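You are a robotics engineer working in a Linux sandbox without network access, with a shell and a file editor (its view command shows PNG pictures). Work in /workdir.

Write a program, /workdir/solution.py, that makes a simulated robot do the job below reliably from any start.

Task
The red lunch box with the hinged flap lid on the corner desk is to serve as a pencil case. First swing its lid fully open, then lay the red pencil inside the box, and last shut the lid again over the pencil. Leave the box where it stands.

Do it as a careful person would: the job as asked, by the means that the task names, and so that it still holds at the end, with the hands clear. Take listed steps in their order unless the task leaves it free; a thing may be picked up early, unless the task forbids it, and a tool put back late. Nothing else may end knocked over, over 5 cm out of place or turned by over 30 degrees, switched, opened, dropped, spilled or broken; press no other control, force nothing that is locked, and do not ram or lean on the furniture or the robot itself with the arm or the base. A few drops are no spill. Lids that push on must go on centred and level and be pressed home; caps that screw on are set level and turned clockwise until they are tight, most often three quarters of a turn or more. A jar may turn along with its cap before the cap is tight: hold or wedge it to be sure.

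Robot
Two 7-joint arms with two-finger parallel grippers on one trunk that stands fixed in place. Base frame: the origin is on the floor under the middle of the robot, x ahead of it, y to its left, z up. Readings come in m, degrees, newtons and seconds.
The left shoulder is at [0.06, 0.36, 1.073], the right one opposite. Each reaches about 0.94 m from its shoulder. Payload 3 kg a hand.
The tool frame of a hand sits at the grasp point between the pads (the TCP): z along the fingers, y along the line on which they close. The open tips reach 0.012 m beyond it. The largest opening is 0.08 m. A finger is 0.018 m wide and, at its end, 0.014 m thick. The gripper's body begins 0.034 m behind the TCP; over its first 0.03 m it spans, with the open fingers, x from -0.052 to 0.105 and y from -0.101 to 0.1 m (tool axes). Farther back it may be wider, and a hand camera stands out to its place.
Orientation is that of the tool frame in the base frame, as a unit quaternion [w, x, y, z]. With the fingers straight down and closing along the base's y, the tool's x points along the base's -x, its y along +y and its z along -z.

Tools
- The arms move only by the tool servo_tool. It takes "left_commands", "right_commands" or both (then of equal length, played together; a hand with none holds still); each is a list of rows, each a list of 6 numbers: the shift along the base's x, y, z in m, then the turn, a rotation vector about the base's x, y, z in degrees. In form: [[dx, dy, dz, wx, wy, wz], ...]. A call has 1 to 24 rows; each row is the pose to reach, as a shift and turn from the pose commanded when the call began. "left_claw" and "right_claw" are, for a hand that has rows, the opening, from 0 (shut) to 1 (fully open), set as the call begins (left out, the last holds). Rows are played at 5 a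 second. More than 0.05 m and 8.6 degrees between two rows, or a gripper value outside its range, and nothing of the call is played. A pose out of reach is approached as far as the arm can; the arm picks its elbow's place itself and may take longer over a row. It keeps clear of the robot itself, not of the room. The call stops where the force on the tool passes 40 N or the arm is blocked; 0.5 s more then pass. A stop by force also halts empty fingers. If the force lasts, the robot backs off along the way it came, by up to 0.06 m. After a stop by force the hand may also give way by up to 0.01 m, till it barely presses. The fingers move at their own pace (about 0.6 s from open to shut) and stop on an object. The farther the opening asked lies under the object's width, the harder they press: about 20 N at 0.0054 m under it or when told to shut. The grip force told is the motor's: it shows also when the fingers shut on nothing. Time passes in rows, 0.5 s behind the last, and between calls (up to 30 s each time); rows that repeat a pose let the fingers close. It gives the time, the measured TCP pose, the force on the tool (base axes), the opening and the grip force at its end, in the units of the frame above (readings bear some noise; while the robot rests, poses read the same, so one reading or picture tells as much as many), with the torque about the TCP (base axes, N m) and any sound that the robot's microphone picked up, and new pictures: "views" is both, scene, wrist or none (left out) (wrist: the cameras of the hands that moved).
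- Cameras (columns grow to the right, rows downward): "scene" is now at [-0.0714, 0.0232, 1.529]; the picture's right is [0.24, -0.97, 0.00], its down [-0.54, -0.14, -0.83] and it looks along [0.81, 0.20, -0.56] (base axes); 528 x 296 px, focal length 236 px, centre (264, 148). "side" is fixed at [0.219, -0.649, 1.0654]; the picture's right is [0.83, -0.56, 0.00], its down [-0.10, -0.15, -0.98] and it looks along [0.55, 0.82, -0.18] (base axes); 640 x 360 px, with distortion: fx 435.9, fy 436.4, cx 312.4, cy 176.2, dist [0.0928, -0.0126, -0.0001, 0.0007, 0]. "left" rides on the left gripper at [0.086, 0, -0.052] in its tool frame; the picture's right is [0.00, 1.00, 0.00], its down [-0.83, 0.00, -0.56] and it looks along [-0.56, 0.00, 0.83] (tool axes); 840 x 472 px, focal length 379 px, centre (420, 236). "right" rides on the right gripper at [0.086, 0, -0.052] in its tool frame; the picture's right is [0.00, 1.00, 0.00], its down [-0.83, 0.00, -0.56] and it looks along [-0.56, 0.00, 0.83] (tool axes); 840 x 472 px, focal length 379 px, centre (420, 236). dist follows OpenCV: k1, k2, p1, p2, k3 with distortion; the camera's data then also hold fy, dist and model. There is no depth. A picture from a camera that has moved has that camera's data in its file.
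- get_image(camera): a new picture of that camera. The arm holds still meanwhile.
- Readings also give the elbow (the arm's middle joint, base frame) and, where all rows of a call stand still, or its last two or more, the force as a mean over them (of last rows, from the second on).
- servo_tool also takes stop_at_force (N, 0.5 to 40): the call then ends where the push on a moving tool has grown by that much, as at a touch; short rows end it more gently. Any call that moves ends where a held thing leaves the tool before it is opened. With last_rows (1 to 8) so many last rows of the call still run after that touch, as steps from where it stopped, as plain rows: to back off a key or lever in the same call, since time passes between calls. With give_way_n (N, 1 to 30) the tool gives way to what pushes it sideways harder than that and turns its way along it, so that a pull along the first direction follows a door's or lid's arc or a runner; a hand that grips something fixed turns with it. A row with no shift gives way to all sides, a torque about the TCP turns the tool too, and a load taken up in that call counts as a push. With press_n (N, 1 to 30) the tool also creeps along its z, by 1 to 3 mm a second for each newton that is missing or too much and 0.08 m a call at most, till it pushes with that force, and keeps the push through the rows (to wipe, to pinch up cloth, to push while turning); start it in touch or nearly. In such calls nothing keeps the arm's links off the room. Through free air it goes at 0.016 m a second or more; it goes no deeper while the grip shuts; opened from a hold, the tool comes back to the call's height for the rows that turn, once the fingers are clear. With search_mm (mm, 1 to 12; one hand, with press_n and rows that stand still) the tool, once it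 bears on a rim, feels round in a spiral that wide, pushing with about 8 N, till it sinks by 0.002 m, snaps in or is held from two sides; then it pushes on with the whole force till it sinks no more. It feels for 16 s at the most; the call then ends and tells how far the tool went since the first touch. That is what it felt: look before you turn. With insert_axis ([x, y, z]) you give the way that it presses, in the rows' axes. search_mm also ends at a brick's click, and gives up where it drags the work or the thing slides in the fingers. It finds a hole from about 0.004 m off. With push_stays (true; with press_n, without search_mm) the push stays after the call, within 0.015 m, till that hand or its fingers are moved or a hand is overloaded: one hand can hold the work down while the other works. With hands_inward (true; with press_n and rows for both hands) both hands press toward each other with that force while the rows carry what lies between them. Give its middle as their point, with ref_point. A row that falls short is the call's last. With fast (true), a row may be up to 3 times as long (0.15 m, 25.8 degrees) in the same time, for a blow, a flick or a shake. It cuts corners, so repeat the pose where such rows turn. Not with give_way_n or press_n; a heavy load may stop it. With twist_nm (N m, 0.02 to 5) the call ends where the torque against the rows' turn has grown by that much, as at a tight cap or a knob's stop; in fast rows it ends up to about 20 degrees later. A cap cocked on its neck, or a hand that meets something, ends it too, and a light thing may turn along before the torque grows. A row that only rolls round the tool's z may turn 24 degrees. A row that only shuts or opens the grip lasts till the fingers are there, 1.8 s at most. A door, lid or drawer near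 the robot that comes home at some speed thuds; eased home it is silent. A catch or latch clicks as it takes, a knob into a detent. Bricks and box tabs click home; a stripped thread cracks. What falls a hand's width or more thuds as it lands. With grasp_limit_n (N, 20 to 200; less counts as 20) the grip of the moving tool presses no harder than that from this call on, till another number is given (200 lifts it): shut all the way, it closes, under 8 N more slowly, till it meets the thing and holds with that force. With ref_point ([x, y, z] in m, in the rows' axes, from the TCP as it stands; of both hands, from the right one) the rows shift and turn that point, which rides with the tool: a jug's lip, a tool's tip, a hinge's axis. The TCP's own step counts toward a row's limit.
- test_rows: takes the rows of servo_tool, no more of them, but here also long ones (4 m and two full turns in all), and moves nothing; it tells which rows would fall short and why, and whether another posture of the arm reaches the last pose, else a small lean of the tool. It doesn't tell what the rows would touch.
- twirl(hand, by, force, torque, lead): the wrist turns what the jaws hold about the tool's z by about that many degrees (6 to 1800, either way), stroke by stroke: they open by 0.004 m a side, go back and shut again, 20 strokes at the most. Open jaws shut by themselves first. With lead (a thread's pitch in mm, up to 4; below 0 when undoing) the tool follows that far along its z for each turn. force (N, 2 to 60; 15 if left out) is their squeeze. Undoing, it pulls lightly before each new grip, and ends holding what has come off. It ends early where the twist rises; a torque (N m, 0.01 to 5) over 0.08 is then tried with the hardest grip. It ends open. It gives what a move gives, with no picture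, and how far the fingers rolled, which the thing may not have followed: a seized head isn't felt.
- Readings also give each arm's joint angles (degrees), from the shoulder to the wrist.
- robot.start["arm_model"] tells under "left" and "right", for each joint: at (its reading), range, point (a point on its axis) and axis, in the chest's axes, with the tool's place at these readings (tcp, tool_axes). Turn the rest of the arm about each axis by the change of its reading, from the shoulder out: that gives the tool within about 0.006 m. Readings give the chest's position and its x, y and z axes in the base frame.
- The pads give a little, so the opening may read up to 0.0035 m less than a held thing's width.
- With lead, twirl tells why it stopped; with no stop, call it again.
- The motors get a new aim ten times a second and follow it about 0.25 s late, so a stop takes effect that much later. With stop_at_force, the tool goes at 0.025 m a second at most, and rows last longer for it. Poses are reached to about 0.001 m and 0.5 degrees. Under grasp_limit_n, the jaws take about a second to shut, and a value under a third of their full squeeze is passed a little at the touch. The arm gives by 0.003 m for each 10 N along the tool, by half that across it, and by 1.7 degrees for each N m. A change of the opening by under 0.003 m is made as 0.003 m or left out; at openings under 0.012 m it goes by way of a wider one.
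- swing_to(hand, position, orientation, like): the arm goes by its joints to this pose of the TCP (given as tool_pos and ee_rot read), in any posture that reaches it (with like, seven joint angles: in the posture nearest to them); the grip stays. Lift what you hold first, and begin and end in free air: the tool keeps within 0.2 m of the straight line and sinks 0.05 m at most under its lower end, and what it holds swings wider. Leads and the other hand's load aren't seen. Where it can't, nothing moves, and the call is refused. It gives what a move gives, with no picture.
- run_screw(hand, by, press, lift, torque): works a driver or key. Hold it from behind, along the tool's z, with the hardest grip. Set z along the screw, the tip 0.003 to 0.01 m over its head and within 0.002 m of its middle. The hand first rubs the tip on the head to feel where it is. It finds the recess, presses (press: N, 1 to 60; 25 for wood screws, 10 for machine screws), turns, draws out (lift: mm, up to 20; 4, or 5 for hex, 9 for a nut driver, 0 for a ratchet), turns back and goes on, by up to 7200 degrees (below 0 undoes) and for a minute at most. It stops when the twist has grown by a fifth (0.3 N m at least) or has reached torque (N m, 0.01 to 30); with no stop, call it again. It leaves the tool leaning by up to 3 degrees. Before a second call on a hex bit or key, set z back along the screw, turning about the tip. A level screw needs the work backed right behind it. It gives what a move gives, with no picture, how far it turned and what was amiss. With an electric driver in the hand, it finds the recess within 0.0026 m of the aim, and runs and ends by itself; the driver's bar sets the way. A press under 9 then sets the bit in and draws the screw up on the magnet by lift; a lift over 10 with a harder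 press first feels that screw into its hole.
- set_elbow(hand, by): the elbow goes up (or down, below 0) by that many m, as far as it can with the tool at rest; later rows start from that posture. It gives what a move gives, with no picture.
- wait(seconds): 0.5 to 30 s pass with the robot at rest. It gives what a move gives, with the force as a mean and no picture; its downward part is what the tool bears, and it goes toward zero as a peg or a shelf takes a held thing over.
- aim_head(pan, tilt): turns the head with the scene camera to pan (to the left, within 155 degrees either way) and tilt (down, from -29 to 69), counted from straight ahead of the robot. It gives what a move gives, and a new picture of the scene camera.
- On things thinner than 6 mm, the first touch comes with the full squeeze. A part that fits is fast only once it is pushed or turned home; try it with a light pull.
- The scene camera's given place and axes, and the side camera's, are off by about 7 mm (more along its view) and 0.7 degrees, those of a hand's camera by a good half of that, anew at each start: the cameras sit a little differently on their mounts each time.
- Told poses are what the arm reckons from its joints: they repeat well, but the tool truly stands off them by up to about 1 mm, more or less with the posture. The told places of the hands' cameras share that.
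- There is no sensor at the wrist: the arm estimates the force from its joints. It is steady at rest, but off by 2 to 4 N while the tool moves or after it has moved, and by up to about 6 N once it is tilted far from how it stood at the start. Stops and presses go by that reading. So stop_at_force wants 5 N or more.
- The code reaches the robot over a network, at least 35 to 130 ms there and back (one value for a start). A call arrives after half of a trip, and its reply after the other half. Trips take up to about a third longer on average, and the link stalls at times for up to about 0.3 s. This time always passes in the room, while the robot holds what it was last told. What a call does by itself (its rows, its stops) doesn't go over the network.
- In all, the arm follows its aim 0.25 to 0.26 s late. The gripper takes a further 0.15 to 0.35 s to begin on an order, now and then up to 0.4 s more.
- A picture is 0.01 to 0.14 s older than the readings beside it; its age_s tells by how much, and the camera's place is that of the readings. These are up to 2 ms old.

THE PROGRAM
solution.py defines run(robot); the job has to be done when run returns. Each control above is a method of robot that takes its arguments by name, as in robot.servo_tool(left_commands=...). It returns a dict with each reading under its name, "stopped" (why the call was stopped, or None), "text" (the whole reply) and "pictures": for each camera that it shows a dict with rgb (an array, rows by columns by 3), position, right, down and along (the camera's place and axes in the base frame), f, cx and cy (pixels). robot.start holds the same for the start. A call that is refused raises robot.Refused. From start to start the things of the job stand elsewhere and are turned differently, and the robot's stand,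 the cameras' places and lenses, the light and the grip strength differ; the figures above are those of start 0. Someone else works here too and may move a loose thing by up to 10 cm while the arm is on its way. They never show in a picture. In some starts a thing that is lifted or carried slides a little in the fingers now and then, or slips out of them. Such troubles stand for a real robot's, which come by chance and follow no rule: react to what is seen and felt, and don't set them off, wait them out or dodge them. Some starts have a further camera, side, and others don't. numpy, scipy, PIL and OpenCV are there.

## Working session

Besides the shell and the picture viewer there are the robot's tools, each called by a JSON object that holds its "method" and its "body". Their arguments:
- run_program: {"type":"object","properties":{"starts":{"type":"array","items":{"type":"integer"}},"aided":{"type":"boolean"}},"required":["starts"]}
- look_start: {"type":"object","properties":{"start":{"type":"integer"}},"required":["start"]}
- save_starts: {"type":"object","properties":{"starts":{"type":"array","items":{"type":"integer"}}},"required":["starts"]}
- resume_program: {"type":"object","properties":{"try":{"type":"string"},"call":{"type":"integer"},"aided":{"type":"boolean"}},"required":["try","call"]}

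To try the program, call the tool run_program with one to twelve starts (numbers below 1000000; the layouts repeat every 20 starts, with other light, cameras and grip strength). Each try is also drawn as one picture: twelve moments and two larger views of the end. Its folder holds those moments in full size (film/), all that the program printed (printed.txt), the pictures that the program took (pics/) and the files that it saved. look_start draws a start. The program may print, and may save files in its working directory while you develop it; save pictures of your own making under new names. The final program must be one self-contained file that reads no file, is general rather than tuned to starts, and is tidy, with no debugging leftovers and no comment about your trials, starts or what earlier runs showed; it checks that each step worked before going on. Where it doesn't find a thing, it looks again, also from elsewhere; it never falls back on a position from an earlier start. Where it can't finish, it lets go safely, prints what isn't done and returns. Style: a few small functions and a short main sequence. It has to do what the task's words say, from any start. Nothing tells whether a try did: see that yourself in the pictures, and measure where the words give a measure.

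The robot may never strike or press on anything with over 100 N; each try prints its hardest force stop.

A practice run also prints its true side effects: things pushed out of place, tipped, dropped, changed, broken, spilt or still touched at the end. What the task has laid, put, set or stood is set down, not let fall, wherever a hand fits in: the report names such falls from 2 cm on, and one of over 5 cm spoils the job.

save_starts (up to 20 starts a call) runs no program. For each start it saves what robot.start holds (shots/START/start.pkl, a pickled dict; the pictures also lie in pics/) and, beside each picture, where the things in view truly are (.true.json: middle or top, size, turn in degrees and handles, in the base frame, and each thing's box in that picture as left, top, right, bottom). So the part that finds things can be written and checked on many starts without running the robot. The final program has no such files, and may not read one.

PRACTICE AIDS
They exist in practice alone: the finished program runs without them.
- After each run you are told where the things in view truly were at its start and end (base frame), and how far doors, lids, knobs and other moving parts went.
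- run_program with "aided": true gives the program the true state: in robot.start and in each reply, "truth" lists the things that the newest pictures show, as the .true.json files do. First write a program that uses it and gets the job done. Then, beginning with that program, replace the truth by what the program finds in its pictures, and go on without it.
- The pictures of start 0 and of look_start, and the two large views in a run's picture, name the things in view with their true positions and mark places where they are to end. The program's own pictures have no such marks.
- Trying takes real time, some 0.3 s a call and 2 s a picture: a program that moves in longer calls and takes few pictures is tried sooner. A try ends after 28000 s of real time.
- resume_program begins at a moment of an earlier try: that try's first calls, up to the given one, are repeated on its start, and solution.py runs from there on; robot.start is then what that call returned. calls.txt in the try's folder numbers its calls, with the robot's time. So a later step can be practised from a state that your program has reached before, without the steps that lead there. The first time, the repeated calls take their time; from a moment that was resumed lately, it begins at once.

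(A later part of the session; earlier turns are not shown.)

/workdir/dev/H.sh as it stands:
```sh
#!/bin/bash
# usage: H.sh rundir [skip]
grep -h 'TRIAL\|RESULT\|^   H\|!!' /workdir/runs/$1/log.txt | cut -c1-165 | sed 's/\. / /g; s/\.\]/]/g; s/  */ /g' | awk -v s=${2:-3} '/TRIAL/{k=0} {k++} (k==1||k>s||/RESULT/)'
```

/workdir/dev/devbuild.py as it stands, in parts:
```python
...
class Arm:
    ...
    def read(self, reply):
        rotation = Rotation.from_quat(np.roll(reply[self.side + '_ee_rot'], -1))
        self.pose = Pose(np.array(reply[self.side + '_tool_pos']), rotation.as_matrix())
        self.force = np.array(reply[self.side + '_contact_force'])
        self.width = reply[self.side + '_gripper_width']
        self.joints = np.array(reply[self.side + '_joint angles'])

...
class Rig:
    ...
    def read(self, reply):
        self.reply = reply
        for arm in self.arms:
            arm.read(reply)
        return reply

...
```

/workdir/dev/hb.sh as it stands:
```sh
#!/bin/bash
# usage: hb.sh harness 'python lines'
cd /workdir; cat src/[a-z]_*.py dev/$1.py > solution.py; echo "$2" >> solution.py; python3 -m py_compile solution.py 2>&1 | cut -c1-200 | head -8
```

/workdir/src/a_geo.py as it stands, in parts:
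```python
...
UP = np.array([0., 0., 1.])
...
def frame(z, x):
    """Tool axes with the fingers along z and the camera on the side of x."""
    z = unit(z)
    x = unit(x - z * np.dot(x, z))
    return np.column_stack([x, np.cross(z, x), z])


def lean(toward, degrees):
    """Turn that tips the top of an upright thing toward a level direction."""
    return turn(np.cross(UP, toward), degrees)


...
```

{"method": "run_program", "body": {"starts": [77,58018,28014], "aided": true}}

```text
start 77: the program ran to its end; ended at 350 s after 215 calls; force stops 2, the hardest at 40 N; side effects: none; picture: runs/108_start77/film.png
truly, at the start (base frame, m): lunch box lid middle [0.837, -0.017, 0.797], turned to -0.0 degrees (shut 0.0, open 105.0); pencil middle [0.678, 0.291, 0.734], turned 18.0 degrees; circuit sketch middle [0.707, 0.214, 0.73], its own corners [[0.599, 0.232, 0.73], [0.681, 0.108, 0.73], [0.814, 0.196, 0.73], [0.733, 0.32, 0.73]], 100% lying open
truly, at the end (base frame, m): lunch box lid middle [0.827, -0.004, 0.797], turned to -0.0 degrees (shut 0.0, open 105.0); pencil middle [0.678, 0.291, 0.734], turned 18.0 degrees; lunch box middle [0.826, -0.007, 0.752], turned -179.0 degrees; timing sketch middle [0.76, -0.025, 0.73], its own corners [[0.74, -0.177, 0.73], [0.889, -0.108, 0.73], [0.78, 0.128, 0.73], [0.63, 0.058, 0.731]], 100% lying open; mug cover middle [0.965, 0.229, 0.834], turned 0.0 degrees; mug middle [0.947, 0.232, 0.773], turned 170.0 degrees; test wire middle [0.934, 0.234, 0.731]; circuit sketch middle [0.707, 0.214, 0.73], its own corners [[0.599, 0.232, 0.73], [0.681, 0.108, 0.73], [0.814, 0.196, 0.73], [0.733, 0.32, 0.73]], 100% lying open; pen middle [0.971, -0.15, 0.734], turned 0.0 degrees;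 memory card box middle [0.819, 0.381, 0.741], turned 20.0 degrees; coaster middle [0.819, 0.381, 0.732], turned 0.0 degrees; keyboard middle [1.275, 0.066, 0.741], turned 0.0 degrees
truly, parts that move: lunch box lid turns from 0 (shut) to 105 (open) degrees: -0 at the start, -0 to 1.1 on the way, -0 at the end; office chair seat turns from 0 (shut) to 360 (open) degrees: -0 at the start, -0 to -0 on the way, -0 at the end

start 58018: the program ran to its end; ended at 342 s after 211 calls; force stops 3, the hardest at 40 N; side effects: none; picture: runs/108_start58018/film.png
truly, at the start (base frame, m): lunch box lid middle [0.754, -0.211, 0.797], turned to -0.0 degrees (shut 0.0, open 105.0); pencil middle [0.746, 0.133, 0.734], turned -172.0 degrees; lunch box middle [0.753, -0.213, 0.752], turned 153.0 degrees; timing sketch middle [0.762, -0.168, 0.73], its own corners [[0.741, -0.321, 0.73], [0.891, -0.252, 0.73], [0.782, -0.016, 0.73], [0.633, -0.084, 0.731]], 100% lying open
truly, at the end (base frame, m): lunch box lid middle [0.753, -0.188, 0.797], turned to -0.0 degrees (shut 0.0, open 105.0); pencil middle [0.746, 0.133, 0.734], turned -172.0 degrees; timing sketch middle [0.764, -0.164, 0.73], its own corners [[0.732, -0.315, 0.73], [0.887, -0.257, 0.73], [0.795, -0.013, 0.73], [0.641, -0.071, 0.731]], 100% lying open; lunch box middle [0.752, -0.191, 0.752], turned 152.0 degrees; circuit sketch middle [0.707, 0.064, 0.73], its own corners [[0.599, 0.082, 0.73], [0.681, -0.042, 0.73], [0.814, 0.046, 0.73], [0.733, 0.17, 0.731]], 100% lying open; mug cover middle [0.965, 0.079, 0.834], turned 0.0 degrees; pen middle [0.971, -0.3, 0.734], turned 0.0 degrees; mug middle [0.947, 0.082, 0.773], turned 170.0 degrees; test wire middle [0.934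, 0.084, 0.731]; memory card box middle [0.819, 0.231, 0.741], turned 20.0 degrees; coaster middle [0.819, 0.231, 0.732], turned 0.0 degrees; fleece wrap middle [0.87, -0.561, 0.79], its own corners [[1.167, -0.641, 0.765], [0.685, -0.287, 0.658], [0.789, -0.547, 0.42], [1.068, -0.683, 0.594]], 17% lying open
truly, parts that move: lunch box lid turns from 0 (shut) to 105 (open) degrees: -0 at the start, -0 to 4.8 on the way, -0 at the end

start 28014: the program ran to its end; ended at 357 s after 223 calls; force stops 1, the hardest at 40 N; side effects: none; picture: runs/108_start28014/film.png
truly, at the start (base frame, m): lunch box lid middle [0.716, -0.044, 0.797], turned to -0.0 degrees (shut 0.0, open 105.0); pencil middle [0.709, 0.283, 0.734], turned -49.0 degrees; lunch box middle [0.715, -0.046, 0.752], turned 150.0 degrees
truly, at the end (base frame, m): lunch box lid middle [0.718, -0.016, 0.797], turned to -0.0 degrees (shut 0.0, open 105.0); pencil middle [0.709, 0.283, 0.734], turned -49.0 degrees; timing sketch middle [0.757, -0.017, 0.73], its own corners [[0.72, -0.166, 0.73], [0.877, -0.114, 0.73], [0.794, 0.133, 0.73], [0.638, 0.081, 0.73]], 100% lying open; lunch box middle [0.716, -0.018, 0.752], turned 149.0 degrees; circuit sketch middle [0.707, 0.214, 0.73], its own corners [[0.599, 0.232, 0.73], [0.681, 0.108, 0.73], [0.814, 0.196, 0.73], [0.733, 0.32, 0.73]], 100% lying open; mug cover middle [0.965, 0.229, 0.834], turned 0.0 degrees; test wire middle [0.934, 0.234, 0.731]; mug middle [0.947, 0.232, 0.773], turned 170.0 degrees; pen middle [0.971, -0.15, 0.734], turned 0.0 degrees; memory card box middle [0.819, 0.381, 0.741], turned 20.0 degrees; coaster middle [0.819, 0.381, 0.732], turned 0.0 degrees
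truly, parts that move: lunch box lid turns from 0 (shut) to 105 (open) degrees: -0 at the start, -0 to 0.8 on the way, -0 at the end
```

```bash
cd /workdir; grep RESULT runs/108*/log.txt | cut -c6-; bash dev/H.sh 108_start77 6
```

```text
108_start28014/log.txt:RESULT {} no V 20 L 18 k 12 0.3
108_start28014/log.txt:RESULT {'unroll': 3} no V 20 L 23 k 12 0.2
108_start28014/log.txt:RESULT {'grip': 55} no V 22 L 15 k 12 0.2
108_start28014/log.txt:RESULT {'grip': 55, 'unroll': 3} no V 22 L 20 k 12 0.8
108_start28014/log.txt:RESULT {'grip': 45, 'unroll': 3, 'fwd': 0.05, 'yaw': 0.3} no V 23 L 21 k 12 0.7
108_start58018/log.txt:RESULT {} no V 21 L 17 k 12 0.6
108_start58018/log.txt:RESULT {'unroll': 3} no V 23 L 22 k 12 0.8
108_start58018/log.txt:RESULT {'grip': 55} no V 14 L 14 k 12 0.1
108_start58018/log.txt:RESULT {'grip': 55, 'unroll': 3} OK V 24 L 19 k 7 4.8
108_start58018/log.txt:RESULT {'grip': 45, 'unroll': 3, 'fwd': 0.05, 'yaw': 0.3} no V 13 L 17 k 12 0.1
108_start77/log.txt:RESULT {} no V 19 L 19 k 12 0.2
108_start77/log.txt:RESULT {'unroll': 3} no V 21 L 20 k 12 0.1
108_start77/log.txt:RESULT {'grip': 55} no V 20 L 17 k 12 0.4
108_start77/log.txt:RESULT {'grip': 55, 'unroll': 3} OK V 21 L 25 k 12 1.1
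108_start77/log.txt:RESULT {'grip': 45, 'unroll': 3, 'fwd': 0.05, 'yaw': 0.3} no V 21 L 24 k 12 0.3
TRIAL {} head 91 left (40, 32, 9) hook [-0.14 -0.19 -0.97] 1 idle [-1.5 0 -0.5] [-1.5 1 1.5]
 H [-5 27 14] L [ 3 -27 -15] T [-1.1 -0.1 0.6] c [106 98 -10] piv [ 5 -2 0] ax [-2.8 0 ] pit 1.3 w 60.3 up 3 dn 4 0.1
 H [-6 28 17] L [ 5 -29 -15] T [-0.9 -0 0.5] c [106 99 -10] piv [ 6 -3 3] ax [-2.8 -2.3] pit 1.3 w 61.4 up 7 dn 5 0.1
 H [-6 28 18] L [ 3 -28 -14] T [-1.1 -0 0.7] c [107 99 -11] piv [ 7 -4 3] ax [-3.4 -2.3] pit 0.9 w 61.4 up 6 dn 7 0.1
 H [-5 28 19] L [ 4 -28 -16] T [-1.2 0 0.8] c [106 99 -12] piv [ 9 -4 4] ax [-3.4 -2.9] pit 0.9 w 61.8 up 7 dn 8 0.1
 H [-4 24 16] L [ 4 -24 -17] T [-1.6 -0.2 0.8] c [106 99 -15] piv [10 -4 3] ax [-3.4 -2.9] pit 1.7 w 61.8 up 8 dn 11 0.1
 H [-4 27 18] L [ 4 -29 -17] T [-1.4 -0.1 0.8] c [108 97 -17] piv [11 -5 4] ax [-4 -3.4] pit 1.6 w 61.8 up 9 dn 13 0.2
 H [-4 27 18] L [ 5 -28 -17] T [-1.7 -0 1 ] c [108 96 -17] piv [12 -4 4] ax [-4 -3.4] pit 1.6 w 61.8 up 9 dn 13 0.2
 H [-4 28 18] L [ 3 -28 -19] T [-1.9 -0.3 1 ] c [108 97 -19] piv [13 -4 4] ax [-3.4 -3.4] pit 2.0 w 61.8 up 10 dn 14 0.2
RESULT {} no V 19 L 19 k 12 0.2
 !! stopped in row 6 (left hand): the force on the tool passed its limit at 40 N (the readings are from after the stop); the commanded pose is now the measured one
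 !! stopped in row 3 (left hand): the force on the tool passed its limit at 40 N (the readings are from after the stop); the commanded pose is now the measured one
TRIAL {'unroll': 3} head 91 left (40, 32, 9) hook [-0.14 -0.19 -0.97] 1 idle [0.5 0.5 0.5] [-1 0.5 -1 ]
 H [-7 27 14] L [ 4 -27 -12] T [-1 -0.3 0.6] c [107 98 -8] piv [ 4 -5 1] ax [-3.3 -1.1] pit 0.9 w 61.8 up 3 dn 5 0.1
 H [-6 27 18] L [ 7 -27 -14] T [-1.4 -0 0.5] c [107 98 -10] piv [ 5 -6 1] ax [-3.3 -1.1] pit 1.3 w 61.8 up 4 dn 6 0.1
 H [-4 24 17] L [ 2 -26 -15] T [-1.7 -0.3 0.8] c [108 98 -14] piv [ 6 -7 0] ax [-3.9 -0.6] pit 2.1 w 61.8 up 6 dn 8 0.1
 H [-6 27 19] L [ 3 -29 -18] T [-1.9 -0.3 0.8] c [107 97 -15] piv [ 8 -7 0] ax [-3.9 -1.1] pit 2.4 w 62.2 up 7 dn 10 0.2
 H [-5 27 19] L [ 6 -28 -15] T [-2 -0.3 0.7] c [108 97 -18] piv [ 8 -7 0] ax [-3.9 -0.6] pit 2.8 w 62.2 up 8 dn 11 0.2
 H [-4 27 18] L [ 0 -28 -18] T [-1.9 -0.5 0.9] c [107 98 -20] piv [10 -8 -1] ax [-3.9 0 ] pit 3.3 w 62.2 up 8 dn 12 0.1
 H [-7 29 21] L [ 3 -29 -19] T [-2.3 -0.4 0.8] c [108 96 -22] piv [10 -7 0] ax [-3.9 -0.6] pit 3.7 w 62.2 up 10 dn 13 0.1
 H [-6 28 21] L [ 1 -29 -20] T [-2.5 -0.7 1 ] c [108 97 -23] piv [11 -7 0] ax [-3.9 -1.1] pit 4.1 w 62.2 up 11 dn 14 0.1
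RESULT {'unroll': 3} no V 21 L 20 k 12 0.1
TRIAL {'grip': 55} head 92 left (40, 32, 9) hook [-0.03 -0.19 -0.98] 1 idle [-0.5 1 -1 ] [-0.5 1 0 ]
 H [-6 26 15] L [ 4 -26 -14] T [-1 -0.1 0.7] c [107 98 -6] piv [ 5 -5 0] ax [-4 -0.6] pit 1.3 w 60.3 up 3 dn 2 0.1
 H [-6 27 18] L [ 4 -27 -16] T [-1 -0.2 0.6] c [108 98 -7] piv [ 7 -6 3] ax [-4.5 -2.3] pit 0.8 w 61.8 up 6 dn 4 0.2
 H [-5 26 19] L [ 3 -29 -15] T [-0.9 -0.2 0.7] c [108 98 -7] piv [ 8 -7 3] ax [-4.5 -2.9] pit 0.8 w 61.8 up 6 dn 5 0.2
 H [-6 27 18] L [ 4 -29 -17] T [-1.2 -0.3 0.8] c [107 99 -10] piv [10 -8 3] ax [-4.5 -2.9] pit 1.2 w 61.8 up 7 dn 7 0.2
 H [-5 26 19] L [ 3 -28 -15] T [-1.1 -0.2 0.9] c [108 97 -12] piv [11 -7 3] ax [-5.1 -2.9] pit 1.6 w 61.8 up 8 dn 8 0.2
 H [-5 27 19] L [ 3 -28 -15] T [-1.4 -0.2 0.9] c [108 96 -15] piv [12 -7 3] ax [-5.1 -2.9] pit 2.0 w 61.8 up 9 dn 10 0.2
 H [-5 28 20] L [ 3 -30 -14] T [-1.4 -0.3 1 ] c [108 97 -16] piv [13 -9 3] ax [-5.1 -2.9] pit 2.4 w 61.8 up 10 dn 11 0.2
 H [-5 26 19] L [ 1 -28 -16] T [-1.5 -0.4 1 ] c [108 98 -17] piv [14 -9 3] ax [-5.1 -3.4] pit 2.7 w 62.2 up 11 dn 12 0.3
RESULT {'grip': 55} no V 20 L 17 k 12 0.4
 !! stopped in row 6 (left hand): the held thing left the tool; the commanded pose is now the measured one []
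TRIAL {'grip': 55, 'unroll': 3} head 91 left (40, 32, 9) hook [-0.14 -0.19 -0.97] 1 idle [-0.5 0.5 -1 ] [-1.5 0 1.5]
 H [-6 27 19] L [ 7 -27 -18] T [-1.3 0 0.4] c [105 100 -6] piv [ 4 -3 0] ax [-1.9 0 ] pit 0.5 w 61.4 up 3 dn 2 0.1
 H [-5 27 19] L [ 5 -27 -19] T [-1.2 -0.2 0.6] c [106 99 -6] piv [ 6 -4 0] ax [-2.5 -0.6] pit 1.0 w 61.8 up 5 dn 3 0.8
 H [-5 29 20] L [ 5 -28 -21] T [-1.4 -0.3 0.8] c [107 98 -6] piv [ 7 -4 0] ax [-3 -0.6] pit 1.2 w 61.8 up 5 dn 3 1.0
 H [-4 27 20] L [ 4 -27 -21] T [-1.6 -0.3 0.9] c [106 99 -8] piv [ 8 -4 0] ax [-2.5 -0.6] pit 1.6 w 62.2 up 6 dn 4 1.0
 H [-5 28 20] L [ 2 -27 -23] T [-1.9 -0.6 1 ] c [106 98 -9] piv [10 -4 0] ax [-3 -0.6] pit 1.9 w 62.2 up 8 dn 5 1.1
 H [-5 28 21] L [ 5 -28 -24] T [-1.9 -0.5 0.9] c [107 98 -11] piv [10 -4 0] ax [-2.5 -0.6] pit 2.3 w 62.2 up 8 dn 6 1.1
 H [-4 27 20] L [ 2 -27 -24] T [-2.1 -0.9 0.9] c [106 98 -13] piv [12 -5 -1] ax [-3 0] pit 3.1 w 62.2 up 10 dn 6 1.1
 H [-5 28 21] L [ 2 -29 -25] T [-2.1 -0.9 0.9] c [107 97 -13] piv [13 -4 0] ax [-3 -0.6] pit 2.7 w 62.2 up 10 dn 6 1.1
RESULT {'grip': 55, 'unroll': 3} OK V 21 L 25 k 12 1.1
TRIAL {'grip': 45, 'unroll': 3, 'fwd': 0.05, 'yaw': 0.3} head 90 left (40, 32, 9) hook [-0.14 -0.19 -0.97] 1 idle [ 0 0.5 -0.5] [-1.5 1.5 1.5]
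 H [-3 25 16] L [ 3 -23 -15] T [-1.3 -0.3 0.8] c [105 99 -6] piv [ 5 -5 0] ax [-3.5 -0.6] pit 0.9 w 61.4 up 3 dn 3 0.1
 H [-2 28 18] L [ 1 -30 -19] T [-1.4 -0.5 1.2] c [104 98 -6] piv [ 8 -6 1] ax [-4.1 -1.1] pit 0.8 w 61.8 up 4 dn 3 0.2
 H [-0 25 17] L [ 3 -29 -19] T [-1.3 -0.5 1.3] c [105 98 -8] piv [ 8 -6 1] ax [-3.5 -0.6] pit 1.2 w 61.8 up 5 dn 3 0.2
 H [-2 25 19] L [ 2 -28 -22] T [-1.9 -0.7 1.3] c [105 98 -12] piv [ 9 -6 0] ax [-3.5 -0.6] pit 2.3 w 62.2 up 7 dn 6 0.3
 H [-1 28 21] L [ 0 -30 -24] T [-2 -0.8 1.4] c [104 98 -13] piv [11 -6 0] ax [-3.5 -0.6] pit 2.3 w 62.2 up 7 dn 7 0.3
 H [-2 26 20] L [ 0 -30 -23] T [-1.8 -0.8 1.4] c [104 98 -15] piv [12 -5 0] ax [-3.5 -0.6] pit 3.1 w 62.2 up 9 dn 7 0.3
 H [-1 26 20] L [ -1 -27 -23] T [-1.9 -0.7 1.3] c [105 98 -17] piv [12 -5 0] ax [-3 -0.6] pit 3.5 w 62.2 up 9 dn 9 0.3
 H [-2 28 21] L [ 1 -28 -24] T [-2.3 -0.8 1.3] c [105 96 -19] piv [14 -4 0] ax [-3 -0.6] pit 3.9 w 62.2 up 11 dn 10 0.3
RESULT {'grip': 45, 'unroll': 3, 'fwd': 0.05, 'yaw': 0.3} no V 21 L 24 k 12 0.3
```

```bash
cd /workdir; bash dev/hb.sh h3 'GOAL=None; P=[(42,30,0),(42,30,9),(46,36,0),(40,15,9),(40,15,18),(45,45,0)]; C=dict(x=.06, N=16, ratio=1.6, fwd=0, drag=0, grip=55, z=-.004, steps=10, rise=.0012); TESTS=[dict(C, pad=1, slants=P), dict(C, pad=0, slants=P), dict(C, pad=1, slants=P, x=.075)]'
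```

```text
(no output)
```

{"method": "run_program", "body": {"starts": [77], "aided": true}}

```text
start 77: the program ran to its end; ended at 198 s after 121 calls; force stops 0; side effects: none; picture: runs/109_start77/film.png
truly, at the start (base frame, m): lunch box lid middle [0.837, -0.017, 0.797], turned to -0.0 degrees (shut 0.0, open 105.0); pencil middle [0.678, 0.291, 0.734], turned 18.0 degrees; circuit sketch middle [0.707, 0.214, 0.73], its own corners [[0.599, 0.232, 0.73], [0.681, 0.108, 0.73], [0.814, 0.196, 0.73], [0.733, 0.32, 0.73]], 100% lying open
truly, at the end (base frame, m): lunch box lid middle [0.836, -0.012, 0.797], turned to -0.0 degrees (shut 0.0, open 105.0); pencil middle [0.678, 0.291, 0.734], turned 18.0 degrees; lunch box middle [0.837, -0.015, 0.752], turned -170.0 degrees; timing sketch middle [0.763, -0.022, 0.73], its own corners [[0.741, -0.174, 0.73], [0.892, -0.106, 0.73], [0.785, 0.131, 0.73], [0.634, 0.063, 0.731]], 100% lying open; mug cover middle [0.965, 0.229, 0.834], turned 0.0 degrees; mug middle [0.947, 0.232, 0.773], turned 170.0 degrees; test wire middle [0.934, 0.234, 0.731]; circuit sketch middle [0.707, 0.214, 0.73], its own corners [[0.599, 0.232, 0.73], [0.681, 0.108, 0.73], [0.814, 0.196, 0.73], [0.733, 0.32, 0.73]], 100% lying open; pen middle [0.971, -0.15, 0.734], turned 0.0 degrees; memory card box middle [0.819, 0.381, 0.741], turned 20.0 degrees; coaster middle [0.819, 0.381, 0.732], turned 0.0 degrees
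truly, parts that move: lunch box lid turns from 0 (shut) to 105 (open) degrees: -0 at the start, -0 to 0.1 on the way, -0 at the end; office chair seat turns from 0 (shut) to 360 (open) degrees: -0 at the start, -0 to -0 on the way, -0 at the end
```

```bash
cd /workdir; sed -i "s/cut -c1-165/sed 's\/{.*}\/\/' | cut -c1-165/" dev/H.sh; bash dev/H.sh 109_start77 3
```

```text
TRIAL head 91 left (45, 45, 0) hook [-0.14 -0.19 -0.97] 1 idle [-0.5 0.5 -0.5] [-2.5 2 -0.5]
 H [-3 12 4] L [ 2 -13 -1] T [-0 0.1 0.6] c [ 66 104 -15] piv [-0 -4 3] ax [-3.4 2.3] pit 0.6 w 57.3 up 2 dn 2 0.0
 H [-2 14 2] L [ 3 -15 -2] T [ 0 -0.1 0.8] c [ 65 102 -20] piv [ 3 -6 4] ax [-5.1 2.9] pit 0.6 w 57.0 up 3 dn 6 -0.0
 H [-7 9 0] L [ 6 -11 -2] T [ 0.4 -0 0.1] c [ 70 102 -16] piv [ 3 -11 11] ax [-9.2 -2.3] pit -4.2 w 49.2 up 4 dn 10 0.0
RESULT no V 4 L 2 k 4 0.0
 !! stopped in row 1 (left hand): the held thing left the tool; the commanded pose is now the measured one []
TRIAL head 94 left (42, 30, 9) hook [-0.14 -0.19 -0.97] 1 idle [-0.5 0.5 1 ] [-0.5 0 1.5]
 H [-2 16 4] L [ 1 -13 -8] T [-0.8 -0.4 1 ] c [ 64 100 -8] piv [ 2 -4 1] ax [-3.4 1.1] pit 0.6 w 58.5 up 1 dn 1 0.0
 H [-2 16 7] L [ 3 -12 -10] T [-1.3 -0.3 1 ] c [ 65 100 -8] piv [ 2 -5 0] ax [-4 0.6] pit 1.3 w 58.8 up 2 dn 2 0.1
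 H [-1 13 9] L [ -1 -13 -12] T [-1.3 -0.5 1 ] c [ 64 101 -11] piv [ 3 -7 -1] ax [-4.5 0 ] pit 2.9 w 59.2 up 5 dn 5 0.1
 H [-2 16 12] L [ 2 -16 -10] T [-0.7 -0.2 1.1] c [ 64 100 -13] piv [ 4 -7 -1] ax [-5.1 0 ] pit 2.9 w 59.6 up 5 dn 7 0.1
 H [ 0 14 9] L [ -2 -13 -9] T [-0.8 -0.5 1.4] c [ 64 100 -17] piv [ 4 -8 -1] ax [-5.7 0 ] pit 3.3 w 59.9 up 6 dn 10 0.1
 H [-2 18 12] L [ 1 -17 -12] T [-0.8 -0.5 1.2] c [ 64 99 -18] piv [ 4 -8 0] ax [-6.2 -0.6] pit 3.3 w 59.9 up 8 dn 12 0.1
 H [ 0 15 13] L [ 1 -14 -11] T [-0.8 -0.6 1.1] c [ 65 99 -20] piv [ 4 -8 -1] ax [-6.2 -0.6] pit 4.1 w 59.9 up 9 dn 13 0.1
 H [ 0 16 14] L [ -0 -16 -12] T [-0.8 -0.6 1.2] c [ 64 99 -21] piv [ 4 -8 -1] ax [-6.2 -0.6] pit 4.5 w 59.9 up 10 dn 14 0.1
 !! stopped in row 2 (left hand): the held thing left the tool; the commanded pose is now the measured one []
RESULT no V 14 L 12 k 9 -0.0
TRIAL head 92 left (45, 45, 0) hook [-0.14 -0.19 -0.97] 1 idle [-2.5 2 0 ] [-0.5 1.5 2 ]
 H [-3 15 9] L [ -0 -15 -7] T [-0.7 -0.7 1.2] c [ 79 104 -5] piv [ 2 -8 1] ax [-4 1.1] pit 1.0 w 58.8 up 3 dn -2 0.0
 H [-2 17 13] L [ 0 -16 -7] T [-1 -0.7 1.1] c [ 79 103 -5] piv [ 2 -8 1] ax [-4 1.1] pit 0.9 w 58.8 up 3 dn -1 0.1
 H [-2 15 15] L [ 0 -15 -8] T [-1.3 -0.5 1 ] c [ 78 104 -7] piv [ 2 -9 0] ax [-4 0.6] pit 2.1 w 59.2 up 5 dn 1 0.1
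 H [-2 16 18] L [ 0 -16 -9] T [-1.3 -0.5 1 ] c [ 77 104 -7] piv [ 3 -10 -1] ax [-4.5 0 ] pit 2.9 w 59.6 up 6 dn 2 0.1
 H [-2 16 21] L [ -2 -15 -5] T [-1 -0.8 0.9] c [ 77 103 -9] piv [ 4 -10 -1] ax [-5.1 0 ] pit 3.7 w 59.6 up 7 dn 2 0.1
 H [-4 17 23] L [ -0 -17 -8] T [-1.1 -0.5 1 ] c [ 77 103 -9] piv [ 4 -10 -1] ax [-5.1 0 ] pit 3.7 w 59.6 up 7 dn 2 0.1
 H [-3 17 25] L [ -3 -17 -9] T [-0.8 -0.6 1.3] c [ 76 104 -9] piv [ 5 -11 -1] ax [-5.7 0 ] pit 3.7 w 59.9 up 8 dn 2 0.1
 H [-2 13 25] L [ -1 -15 -10] T [-0.6 -0.5 0.9] c [ 76 104 -11] piv [ 5 -11 -1] ax [-5.7 0 ] pit 4.5 w 59.9 up 10 dn 3 0.1
RESULT no V 25 L 10 k 9 0.0
 !! stopped in row 3 (left hand): the held thing left the tool; the commanded pose is now the measured one []
```

```bash
cd /workdir; bash dev/hb.sh h3 'GOAL=None; P=[(50,20,0),(50,30,0),(56,35,0),(56,35,10),(50,25,10)]; C=dict(x=.075, N=16, ratio=1.6, fwd=.2, drag=0, grip=55, z=-.004, steps=10, rise=.0012, pad=1, slants=P); TESTS=[C, dict(C, x=.09), dict(C, x=.102)]'
```

```text
(no output)
```

{"method": "run_program", "body": {"starts": [77,0], "aided": true}}

```text
start 77: the program ran to its end; ended at 199 s after 119 calls; force stops 1, the hardest at 40 N; side effects: none; picture: runs/110_start77/film.png
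truly, at the start (base frame, m): lunch box lid middle [0.837, -0.017, 0.797], turned to -0.0 degrees (shut 0.0, open 105.0); pencil middle [0.678, 0.291, 0.734], turned 18.0 degrees; circuit sketch middle [0.707, 0.214, 0.73], its own corners [[0.599, 0.232, 0.73], [0.681, 0.108, 0.73], [0.814, 0.196, 0.73], [0.733, 0.32, 0.73]], 100% lying open
truly, at the end (base frame, m): lunch box lid middle [0.824, -0.005, 0.797], turned to -0.0 degrees (shut 0.0, open 105.0); pencil middle [0.678, 0.291, 0.734], turned 18.0 degrees; lunch box middle [0.824, -0.008, 0.752], turned -177.0 degrees; timing sketch middle [0.764, -0.022, 0.73], its own corners [[0.727, -0.172, 0.73], [0.883, -0.119, 0.73], [0.801, 0.128, 0.73], [0.644, 0.075, 0.731]], 100% lying open; mug cover middle [0.965, 0.229, 0.834], turned 0.0 degrees; mug middle [0.947, 0.232, 0.773], turned 170.0 degrees; test wire middle [0.934, 0.234, 0.731]; circuit sketch middle [0.707, 0.214, 0.73], its own corners [[0.599, 0.232, 0.73], [0.681, 0.108, 0.73], [0.814, 0.196, 0.73], [0.733, 0.32, 0.73]], 100% lying open; pen middle [0.971, -0.15, 0.734], turned 0.0 degrees; memory card box middle [0.819, 0.381, 0.741], turned 20.0 degrees; coaster middle [0.819, 0.381, 0.732], turned 0.0 degrees
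truly, parts that move: lunch box lid turns from 0 (shut) to 105 (open) degrees: -0 at the start, -0 to 0.1 on the way, -0 at the end; office chair seat turns from 0 (shut) to 360 (open) degrees: -0 at the start, -0 to -0 on the way, -0 at the end

start 0: the program ran to its end; ended at 178 s after 119 calls; force stops 0; side effects: none; picture: runs/110_start0/film.png
truly, at the start (base frame, m): lunch box lid middle [0.753, -0.151, 0.797], turned to -0.0 degrees (shut 0.0, open 105.0); pencil middle [0.686, 0.051, 0.734], turned -30.0 degrees; circuit sketch middle [0.657, 0.114, 0.73], its own corners [[0.549, 0.132, 0.73], [0.631, 0.008, 0.73], [0.764, 0.096, 0.73], [0.683, 0.22, 0.73]], 100% lying open; memory card box middle [0.769, 0.281, 0.741], turned 20.0 degrees; coaster middle [0.769, 0.281, 0.732], turned 0.0 degrees
truly, at the end (base frame, m): lunch box lid middle [0.745, -0.168, 0.797], turned to -0.0 degrees (shut 0.0, open 105.0); pencil middle [0.686, 0.05, 0.734], turned -30.0 degrees; lunch box middle [0.745, -0.166, 0.752], turned 2.0 degrees; timing sketch middle [0.711, -0.117, 0.73], its own corners [[0.689, -0.269, 0.73], [0.84, -0.202, 0.73], [0.734, 0.035, 0.73], [0.583, -0.032, 0.731]], 100% lying open; pen middle [0.921, -0.25, 0.734], turned 0.0 degrees; fleece wrap middle [0.82, -0.511, 0.79], its own corners [[1.117, -0.591, 0.765], [0.635, -0.237, 0.658], [0.739, -0.497, 0.42], [1.018, -0.633, 0.594]], 17% lying open; circuit sketch middle [0.657, 0.114, 0.73], its own corners [[0.549, 0.132, 0.73], [0.631, 0.008, 0.73], [0.764, 0.096, 0.73], [0.683, 0.22, 0.73]], 100% lying open; office chair seat middle [0.965, -0.426, 0.556], turned to -0.0 degrees (shut 0.0, open 360.0); mug cover middle [0.915, 0.129, 0.834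], turned 0.0 degrees; mug middle [0.897, 0.132, 0.773], turned 170.0 degrees; test wire middle [0.884, 0.134, 0.731]
truly, parts that move: lunch box lid turns from 0 (shut) to 105 (open) degrees: -0 at the start, -0 to 0.1 on the way, -0 at the end; office chair seat turns from 0 (shut) to 360 (open) degrees: -0 at the start, -0 to -0 on the way, -0 at the end
```

```bash
cd /workdir; bash dev/H.sh 110_start77 3;  bash dev/H.sh 110_start0 3
```

```text
TRIAL head 91 left (56, 35, 0) hook [-0.14 -0.19 -0.97] 1 idle [-1 0.5 -1 ] [0 0.5 1 ]
 H [-3 16 2] L [ -0 -16 -3] T [-0.1 -0.3 0.8] c [ 88 103 -17] piv [-2 -3 4] ax [-3.4 2.9] pit -0.2 w 57.3 up 2 dn 4 -0.0
 H [-4 15 4] L [ 2 -17 -5] T [-0.4 -0.2 0.7] c [ 88 103 -17] piv [-2 -4 3] ax [-3.4 2.3] pit 0.6 w 57.3 up 2 dn 5 -0.0
 H [-4 15 8] L [ 2 -15 -5] T [-0.9 -0.5 0.7] c [ 86 103 -19] piv [-2 -4 2] ax [-2.8 2.3] pit 1.8 w 57.3 up 4 dn 6 0.0
 H [-5 15 13] L [ 3 -15 -7] T [-1.6 -0.5 0.6] c [ 86 102 -21] piv [-3 -5 2] ax [-2.8 2.3] pit 2.1 w 57.3 up 5 dn 7 0.1
 H [-5 17 16] L [ 4 -15 -8] T [-1.6 -0.2 0.7] c [ 84 103 -23] piv [-2 -6 1] ax [-2.8 1.7] pit 3.8 w 57.7 up 8 dn 8 0.0
 H [-4 13 18] L [ 5 -10 -4] T [-2.1 -0.1 0.5] c [ 86 102 -21] piv [-3 -7 0] ax [-2.8 1.1] pit 3.8 w 57.7 up 8 dn 9 0.0
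 H [-6 19 21] L [ 2 -20 -9] T [-1.5 -0.4 0.9] c [ 85 102 -23] piv [-2 -8 -1] ax [-4 0] pit 4.6 w 59.6 up 9 dn 12 0.0
 H [-4 14 24] L [ 3 -16 -10] T [-1.5 -0.4 0.9] c [ 84 102 -23] piv [-1 -8 -1] ax [-4 0] pit 5.0 w 59.6 up 10 dn 12 0.0
RESULT no V 24 L 10 k 9 0.0
TRIAL head 92 left (56, 35, 0) hook [-0.03 -0.19 -0.98] 1 idle [-0.5 0 0.5] [0 0.5 1 ]
 H [-2 18 0] L [ 1 -16 -1] T [ 0.1 -0.1 0.7] c [102 102 -16] piv [-1 -4 4] ax [-3.4 2.3] pit -0.2 w 58.5 up 2 dn 4 -0.0
 H [-4 18 4] L [ 0 -17 -2] T [-0.2 -0.3 0.7] c [102 102 -17] piv [-1 -4 3] ax [-3.4 2.3] pit 0.2 w 58.1 up 2 dn 6 -0.0
 H [-5 17 6] L [ 2 -14 -4] T [-0.4 -0.4 0.5] c [101 103 -18] piv [-2 -4 1] ax [-2.8 1.7] pit 1.4 w 58.5 up 3 dn 7 -0.0
 H [-5 18 8] L [ -0 -16 -7] T [-0.5 -0.6 0.6] c [101 103 -19] piv [-1 -5 0] ax [-3.4 0.6] pit 2.6 w 58.5 up 5 dn 9 0.0
 H [-6 16 11] L [ 0 -13 -8] T [-0.9 -0.6 0.5] c [100 103 -20] piv [-1 -5 -1] ax [-3.4 0 ] pit 3.4 w 58.5 up 6 dn 10 0.0
 H [-7 19 17] L [ 1 -17 -11] T [-1.2 -0.8 0.8] c [ 99 102 -22] piv [-0 -6 -1] ax [-3.4 0 ] pit 4.2 w 58.8 up 8 dn 11 0.0
 H [-8 17 20] L [ 2 -16 -11] T [-1.1 -0.5 0.4] c [ 99 102 -23] piv [-1 -6 -1] ax [-3.4 0 ] pit 4.6 w 58.8 up 9 dn 11 0.0
 H [-7 16 24] L [ 3 -14 -13] T [-1.5 -0.6 0.5] c [ 98 102 -24] piv [-1 -6 -1] ax [-3.4 0 ] pit 5.0 w 58.8 up 10 dn 11 0.0
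RESULT no V 24 L 13 k 9 0.0
 !! stopped in row 7 (right hand): the force on the tool passed its limit at 40 N (the readings are from after the stop); the commanded pose is now the measured on
TRIAL head 92 left (56, 35, 10) hook [-0.14 -0.19 -0.97] 1 idle [-1 1 3.5] [-0.5 1.5 0.5]
 H [-6 19 8] L [ 2 -20 -8] T [-1 -0.3 0.5] c [106 104 -8] piv [ 1 -2 0] ax [-1.7 0.6] pit 1.4 w 58.5 up 2 dn 0 0.0
 H [-4 14 11] L [ 3 -10 -8] T [-1.5 -0.2 0.4] c [106 105 -8] piv [-0 -4 0] ax [-1.7 0.6] pit 1.8 w 58.5 up 3 dn 0 0.0
 H [-7 23 18] L [ 1 -23 -11] T [-1 -0.6 0.5] c [106 104 -9] piv [ 1 -4 -1] ax [-2.2 0 ] pit 2.2 w 59.6 up 3 dn 1 0.0
 H [-5 13 20] L [ 2 -11 -12] T [-1.9 -0.7 0.1] c [106 104 -10] piv [-0 -4 -1] ax [-1.7 0 ] pit 3.0 w 59.6 up 5 dn 1 0.0
 H [-7 19 27] L [ -0 -19 -15] T [-1 -0.6 0.4] c [105 104 -11] piv [ 1 -4 -1] ax [-2.2 0 ] pit 3.4 w 59.6 up 6 dn 1 -0.0
 H [-6 15 25] L [ -0 -15 -14] T [-1.1 -0.6 0.5] c [106 104 -12] piv [-0 -4 -1] ax [-2.2 0 ] pit 3.8 w 59.9 up 7 dn 1 -0.0
 H [-7 17 27] L [ 0 -17 -13] T [-0.9 -0.7 0.6] c [105 104 -12] piv [ 1 -4 -1] ax [-2.2 0 ] pit 4.2 w 59.9 up 9 dn 1 -0.0
 H [-6 15 26] L [ 1 -16 -13] T [-0.6 -0.8 0.7] c [105 103 -13] piv [ 2 -4 -1] ax [-2.8 -0.6] pit 5.0 w 59.9 up 11 dn 1 -0.0
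RESULT no V 27 L 15 k 9 -0.0
TRIAL head -87 right (50, 25, 10) hook [-0.03 -0.19 -0.98] 1 idle [-1.5 0.5 -2.5] [2 0 0.5]
 H [-5 16 2] L [ 2 -16 -2] T [ 0 0.3 -0.8] c [ 85 103 -12] piv [ 0 -4 1] ax [-3.6 1.1] pit 1.0 w 58.6 up 3 dn 3 0.0
 H [-3 14 6] L [ 2 -13 -2] T [ 0.7 0.3 -0.7] c [ 85 103 -13] piv [ 0 -4 0] ax [-3.6 0.6] pit 1.8 w 58.8 up 3 dn 5 0.0
 H [-4 17 10] L [ 3 -16 -4] T [ 0.9 0.2 -0.7] c [ 85 103 -12] piv [ 0 -4 -1] ax [-3.6 0 ] pit 2.1 w 59.2 up 4 dn 5 0.1
 H [-7 18 14] L [ 2 -16 -7] T [ 0.9 0.4 -0.7] c [ 86 103 -13] piv [ 0 -4 -1] ax [-3.6 0 ] pit 2.5 w 59.4 up 5 dn 6 0.1
 H [-6 15 19] L [ 1 -14 -8] T [ 1.2 0.3 -0.6] c [ 85 103 -13] piv [ 0 -5 -1] ax [-3.6 0 ] pit 2.9 w 59.6 up 6 dn 6 0.1
 H [-7 20 24] L [ 1 -17 -10] T [ 1 0.4 -0.6] c [ 86 102 -14] piv [ 1 -5 -1] ax [-4.2 0 ] pit 3.3 w 60.1 up 7 dn 6 0.1
 H [-6 17 24] L [ 0 -15 -11] T [ 0.6 0.5 -0.6] c [ 85 102 -14] piv [ 1 -5 -1] ax [-4.2 -0.6] pit 3.7 w 60.1 up 8 dn 6 0.1
 H [-7 18 26] L [ -0 -15 -11] T [ 0.5 0.6 -0.7] c [ 84 102 -16] piv [ 1 -5 -1] ax [-4.2 -0.6] pit 4.9 w 60.1 up 12 dn 6 0.1
RESULT no V 26 L 11 k 9 0.1
TRIAL head -87 right (56, 35, 0) hook [-0.03 -0.19 -0.98] 1 idle [-1 1 -2.5] [ 0 0.5 -0.5]
 !! stopped in row 3 (right hand): the held thing left the tool; the commanded pose is now the measured one []
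RESULT no V 0 L 0 k 1 -0.0
TRIAL head -89 right (56, 35, 10) hook [-0.03 -0.19 -0.98] 1 idle [-2 1 -1.5] [-1 -0.5 0.5]
 H [-1 16 5] L [ 3 -16 -5] T [ 0.7 -0.3 -0.5] c [110 104 -8] piv [ 0 -3 0] ax [-2.5 0.6] pit 1.8 w 58.4 up 3 dn 1 0.0
 H [-3 17 9] L [ 5 -16 -5] T [ 0.9 -0.3 -0.3] c [112 104 -8] piv [ 0 -4 -1] ax [-3.1 0 ] pit 1.8 w 59.0 up 3 dn 2 0.0
 H [-3 15 15] L [ 5 -15 -8] T [ 1.1 -0.3 -0.2] c [112 104 -8] piv [ 0 -4 -1] ax [-3.1 0 ] pit 1.8 w 59.2 up 3 dn 2 0.0
 H [-4 17 20] L [ 3 -15 -9] T [ 1 0.1 -0.4] c [111 103 -10] piv [ 0 -4 -1] ax [-3.1 0 ] pit 2.6 w 59.8 up 5 dn 3 0.0
 H [-6 18 24] L [ 2 -16 -11] T [ 0.9 0.1 -0.3] c [111 103 -10] piv [ 0 -4 -1] ax [-3.1 0 ] pit 2.6 w 59.8 up 5 dn 3 0.0
 H [-5 16 23] L [ 3 -14 -12] T [ 0.6 0.2 -0.1] c [110 103 -11] piv [ 0 -4 -1] ax [-3.1 -0.6] pit 3.8 w 60.1 up 9 dn 2 -0.0
 H [-7 18 26] L [ 3 -15 -13] T [ 0.7 0.1 -0.2] c [109 103 -12] piv [ 1 -4 0] ax [-3.1 -0.6] pit 3.8 w 60.1 up 9 dn 2 -0.0
 H [-4 17 25] L [ 1 -14 -14] T [ 0.7 0.3 -0.5] c [109 103 -11] piv [ 1 -4 0] ax [-3.1 -1.1] pit 4.2 w 60.1 up 10 dn 2 -0.0
RESULT no V 26 L 14 k 9 -0.0
```

```bash
cd /workdir; cat > /tmp/g.py <<'EOF'
exec(open('/workdir/src/a_geo.py').read())
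np.set_printoptions(suppress=True, precision=0)
front, end = np.array([1.,0,0]), np.array([0,1.,0])
for outward, spin, rearward in ((56,35,10),(56,35,0),(50,25,10),(45,45,0),(60,20,10),(65,20,0),(60,10,10)):
    camera = end * np.sin(np.radians(spin)) - front * np.cos(np.radians(spin))
    R = lean(-front, rearward) @ lean(end, outward) @ frame(-UP, camera)
    s=np.sign(end@R[:,1])
    corner = min(([x, .04*s, .012] for x in (-.009, .009)), key=lambda c: (end + .1 * UP) @ (R @ c))
    p=np.array([.106,.104,-.008])-R@corner
    print((outward,spin,rearward),'inner',[ (p+R@[x,-.04*s,.012])*1e3 for x in (-.009,.009)],'outer',[(p+R@[x,.054*s,.012])*1e3 for x in (-.009,.009)],'palm',(p+R@[0,.1*s,-.034])*1e3)
EOF
python3 /tmp/g.py; ls runs/110_start0/film runs/110_start77/film; grep -n '' runs/110_start0/calls.txt | sed -n '95,119p' | cut -c1-40 | tr '\n' ' '
```

```text
(56, 35, 10) inner [array([51., 67., 38.]), array([38., 73., 27.])] outer [array([116., 110., -16.]), array([103., 116., -27.])] palm [136. 173. -22.]
(56, 35, 0) inner [array([60., 67., 46.]), array([45., 73., 38.])] outer [array([114., 110., -18.]), array([ 99., 116., -26.])] palm [133. 173. -27.]
(50, 25, 10) inner [array([63., 57., 41.]), array([48., 62., 32.])] outer [array([114., 112., -17.]), array([ 98., 117., -25.])] palm [126. 177. -20.]
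(45, 45, 0) inner [array([49., 64., 32.]), array([37., 73., 23.])] outer [array([116., 111., -15.]), array([103., 120., -24.])] palm [142. 171. -10.]
(60, 20, 10) inner [array([68., 66., 51.]), array([52., 69., 43.])] outer [array([113., 111., -18.]), array([ 97., 114., -27.])] palm [123. 174. -34.]
(65, 20, 0) inner [array([79., 72., 60.]), array([62., 75., 55.])] outer [array([111., 110., -20.]), array([ 94., 112., -26.])] palm [118. 171. -42.]
(60, 10, 10) inner [array([80., 65., 57.]), array([63., 66., 51.])] outer [array([110., 111., -19.]), array([ 93., 112., -25.])] palm [113. 174. -37.]
runs/110_start0/film:
00_0s.png
01_10s.png
02_30s.png
03_42s.png
04_54s.png
05_71s.png
06_83s.png
07_103s.png
08_116s.png
09_133s.png
10_161s.png
11_178s.png

runs/110_start77/film:
00_0s.png
01_18s.png
02_32s.png
03_51s.png
04_68s.png
05_79s.png
06_96s.png
07_107s.png
08_126s.png
09_156s.png
10_177s.png
11_199s.png
95:95 145.5 s servo_tool 96:96 146.9 s servo_tool 97:97 148.3 s servo_tool 98:98 150.0 s servo_tool 99:99 152.9 s swing_to 100:100 153.1 s test_rows 101:101 154.6 s servo_tool 102:102 155.9 s servo_tool 103:103 157.7 s servo_tool 104:104 159.1 s servo_tool 105:105 160.2 s servo_tool 106:106 161.4 s servo_tool 107:107 162.6 s servo_tool 108:108 163.8 s servo_tool 109:109 164.7 s servo_tool 110:110 165.9 s servo_tool 111:111 166.9 s servo_tool 112:112 167.8 s servo_tool 113:113 168.8 s servo_tool 114:114 170.6 s servo_tool 115:115 172.1 s servo_tool 116:116 173.8 s servo_tool 117:117 175.4 s servo_tool 118:118 178.3 s swing_to 119:119 178.4 s test_rows 
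```

```bash
cd /workdir; bash dev/hb.sh h3 'GOAL=None; P=[(48,12,0),(48,12,5),(48,0,5),(48,0,12)]; C=dict(x=.07, N=14, ratio=1.5, fwd=.2, drag=0, grip=55, z=-.003, steps=10, rise=.0012, pad=1, slants=P); TESTS=[C, dict(C, x=.06), dict(C, pad=0)]'
```

```text
(no output)
```

{"method": "run_program", "body": {"starts": [77,0], "aided": true}}

```text
start 77: the program ran to its end; ended at 192 s after 118 calls; force stops 1, the hardest at 40 N; side effects: none; picture: runs/111_start77/film.png
truly, at the start (base frame, m): lunch box lid middle [0.837, -0.017, 0.797], turned to -0.0 degrees (shut 0.0, open 105.0); pencil middle [0.678, 0.291, 0.734], turned 18.0 degrees; circuit sketch middle [0.707, 0.214, 0.73], its own corners [[0.599, 0.232, 0.73], [0.681, 0.108, 0.73], [0.814, 0.196, 0.73], [0.733, 0.32, 0.73]], 100% lying open
truly, at the end (base frame, m): lunch box lid middle [0.815, -0.009, 0.797], turned to -0.0 degrees (shut 0.0, open 105.0); pencil middle [0.678, 0.291, 0.734], turned 18.0 degrees; lunch box middle [0.815, -0.012, 0.752], turned 178.0 degrees; timing sketch middle [0.762, -0.02, 0.73], its own corners [[0.739, -0.172, 0.73], [0.89, -0.106, 0.73], [0.786, 0.132, 0.73], [0.635, 0.066, 0.731]], 100% lying open; mug cover middle [0.965, 0.229, 0.834], turned 0.0 degrees; mug middle [0.947, 0.232, 0.773], turned 170.0 degrees; test wire middle [0.934, 0.234, 0.731]; circuit sketch middle [0.707, 0.214, 0.73], its own corners [[0.599, 0.232, 0.73], [0.681, 0.108, 0.73], [0.814, 0.196, 0.73], [0.733, 0.32, 0.73]], 100% lying open; memory card box middle [0.819, 0.381, 0.741], turned 20.0 degrees; coaster middle [0.819, 0.381, 0.732], turned 0.0 degrees
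truly, parts that move: lunch box lid turns from 0 (shut) to 105 (open) degrees: -0 at the start, -0 to 0.1 on the way, -0 at the end; office chair seat turns from 0 (shut) to 360 (open) degrees: -0 at the start, -0 to -0 on the way, -0 at the end

start 0: the program ran to its end; ended at 169 s after 113 calls; force stops 0; side effects: none; picture: runs/111_start0/film.png
truly, at the start (base frame, m): lunch box lid middle [0.753, -0.151, 0.797], turned to -0.0 degrees (shut 0.0, open 105.0); pencil middle [0.686, 0.051, 0.734], turned -30.0 degrees; circuit sketch middle [0.657, 0.114, 0.73], its own corners [[0.549, 0.132, 0.73], [0.631, 0.008, 0.73], [0.764, 0.096, 0.73], [0.683, 0.22, 0.73]], 100% lying open; memory card box middle [0.769, 0.281, 0.741], turned 20.0 degrees; coaster middle [0.769, 0.281, 0.732], turned 0.0 degrees
truly, at the end (base frame, m): lunch box lid middle [0.738, -0.167, 0.797], turned to -0.0 degrees (shut 0.0, open 105.0); pencil middle [0.686, 0.05, 0.734], turned -30.0 degrees; lunch box middle [0.738, -0.164, 0.752], turned -1.0 degrees; timing sketch middle [0.712, -0.118, 0.73], its own corners [[0.691, -0.271, 0.73], [0.841, -0.202, 0.73], [0.733, 0.035, 0.73], [0.583, -0.034, 0.731]], 100% lying open; pen middle [0.921, -0.25, 0.734], turned 0.0 degrees; fleece wrap middle [0.82, -0.511, 0.79], its own corners [[1.117, -0.591, 0.765], [0.635, -0.237, 0.658], [0.739, -0.497, 0.42], [1.018, -0.633, 0.594]], 17% lying open; circuit sketch middle [0.657, 0.114, 0.73], its own corners [[0.549, 0.132, 0.73], [0.631, 0.008, 0.73], [0.764, 0.096, 0.73], [0.683, 0.22, 0.73]], 100% lying open; office chair seat middle [0.965, -0.426, 0.556], turned to -0.0 degrees (shut 0.0, open 360.0); mug cover middle [0.915, 0.129,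 0.834], turned 0.0 degrees; mug middle [0.897, 0.132, 0.773], turned 170.0 degrees; test wire middle [0.884, 0.134, 0.731]
truly, parts that move: lunch box lid turns from 0 (shut) to 105 (open) degrees: -0 at the start, -0 to 0.3 on the way, -0 at the end; office chair seat turns from 0 (shut) to 360 (open) degrees: -0 at the start, -0 to -0 on the way, -0 at the end
```

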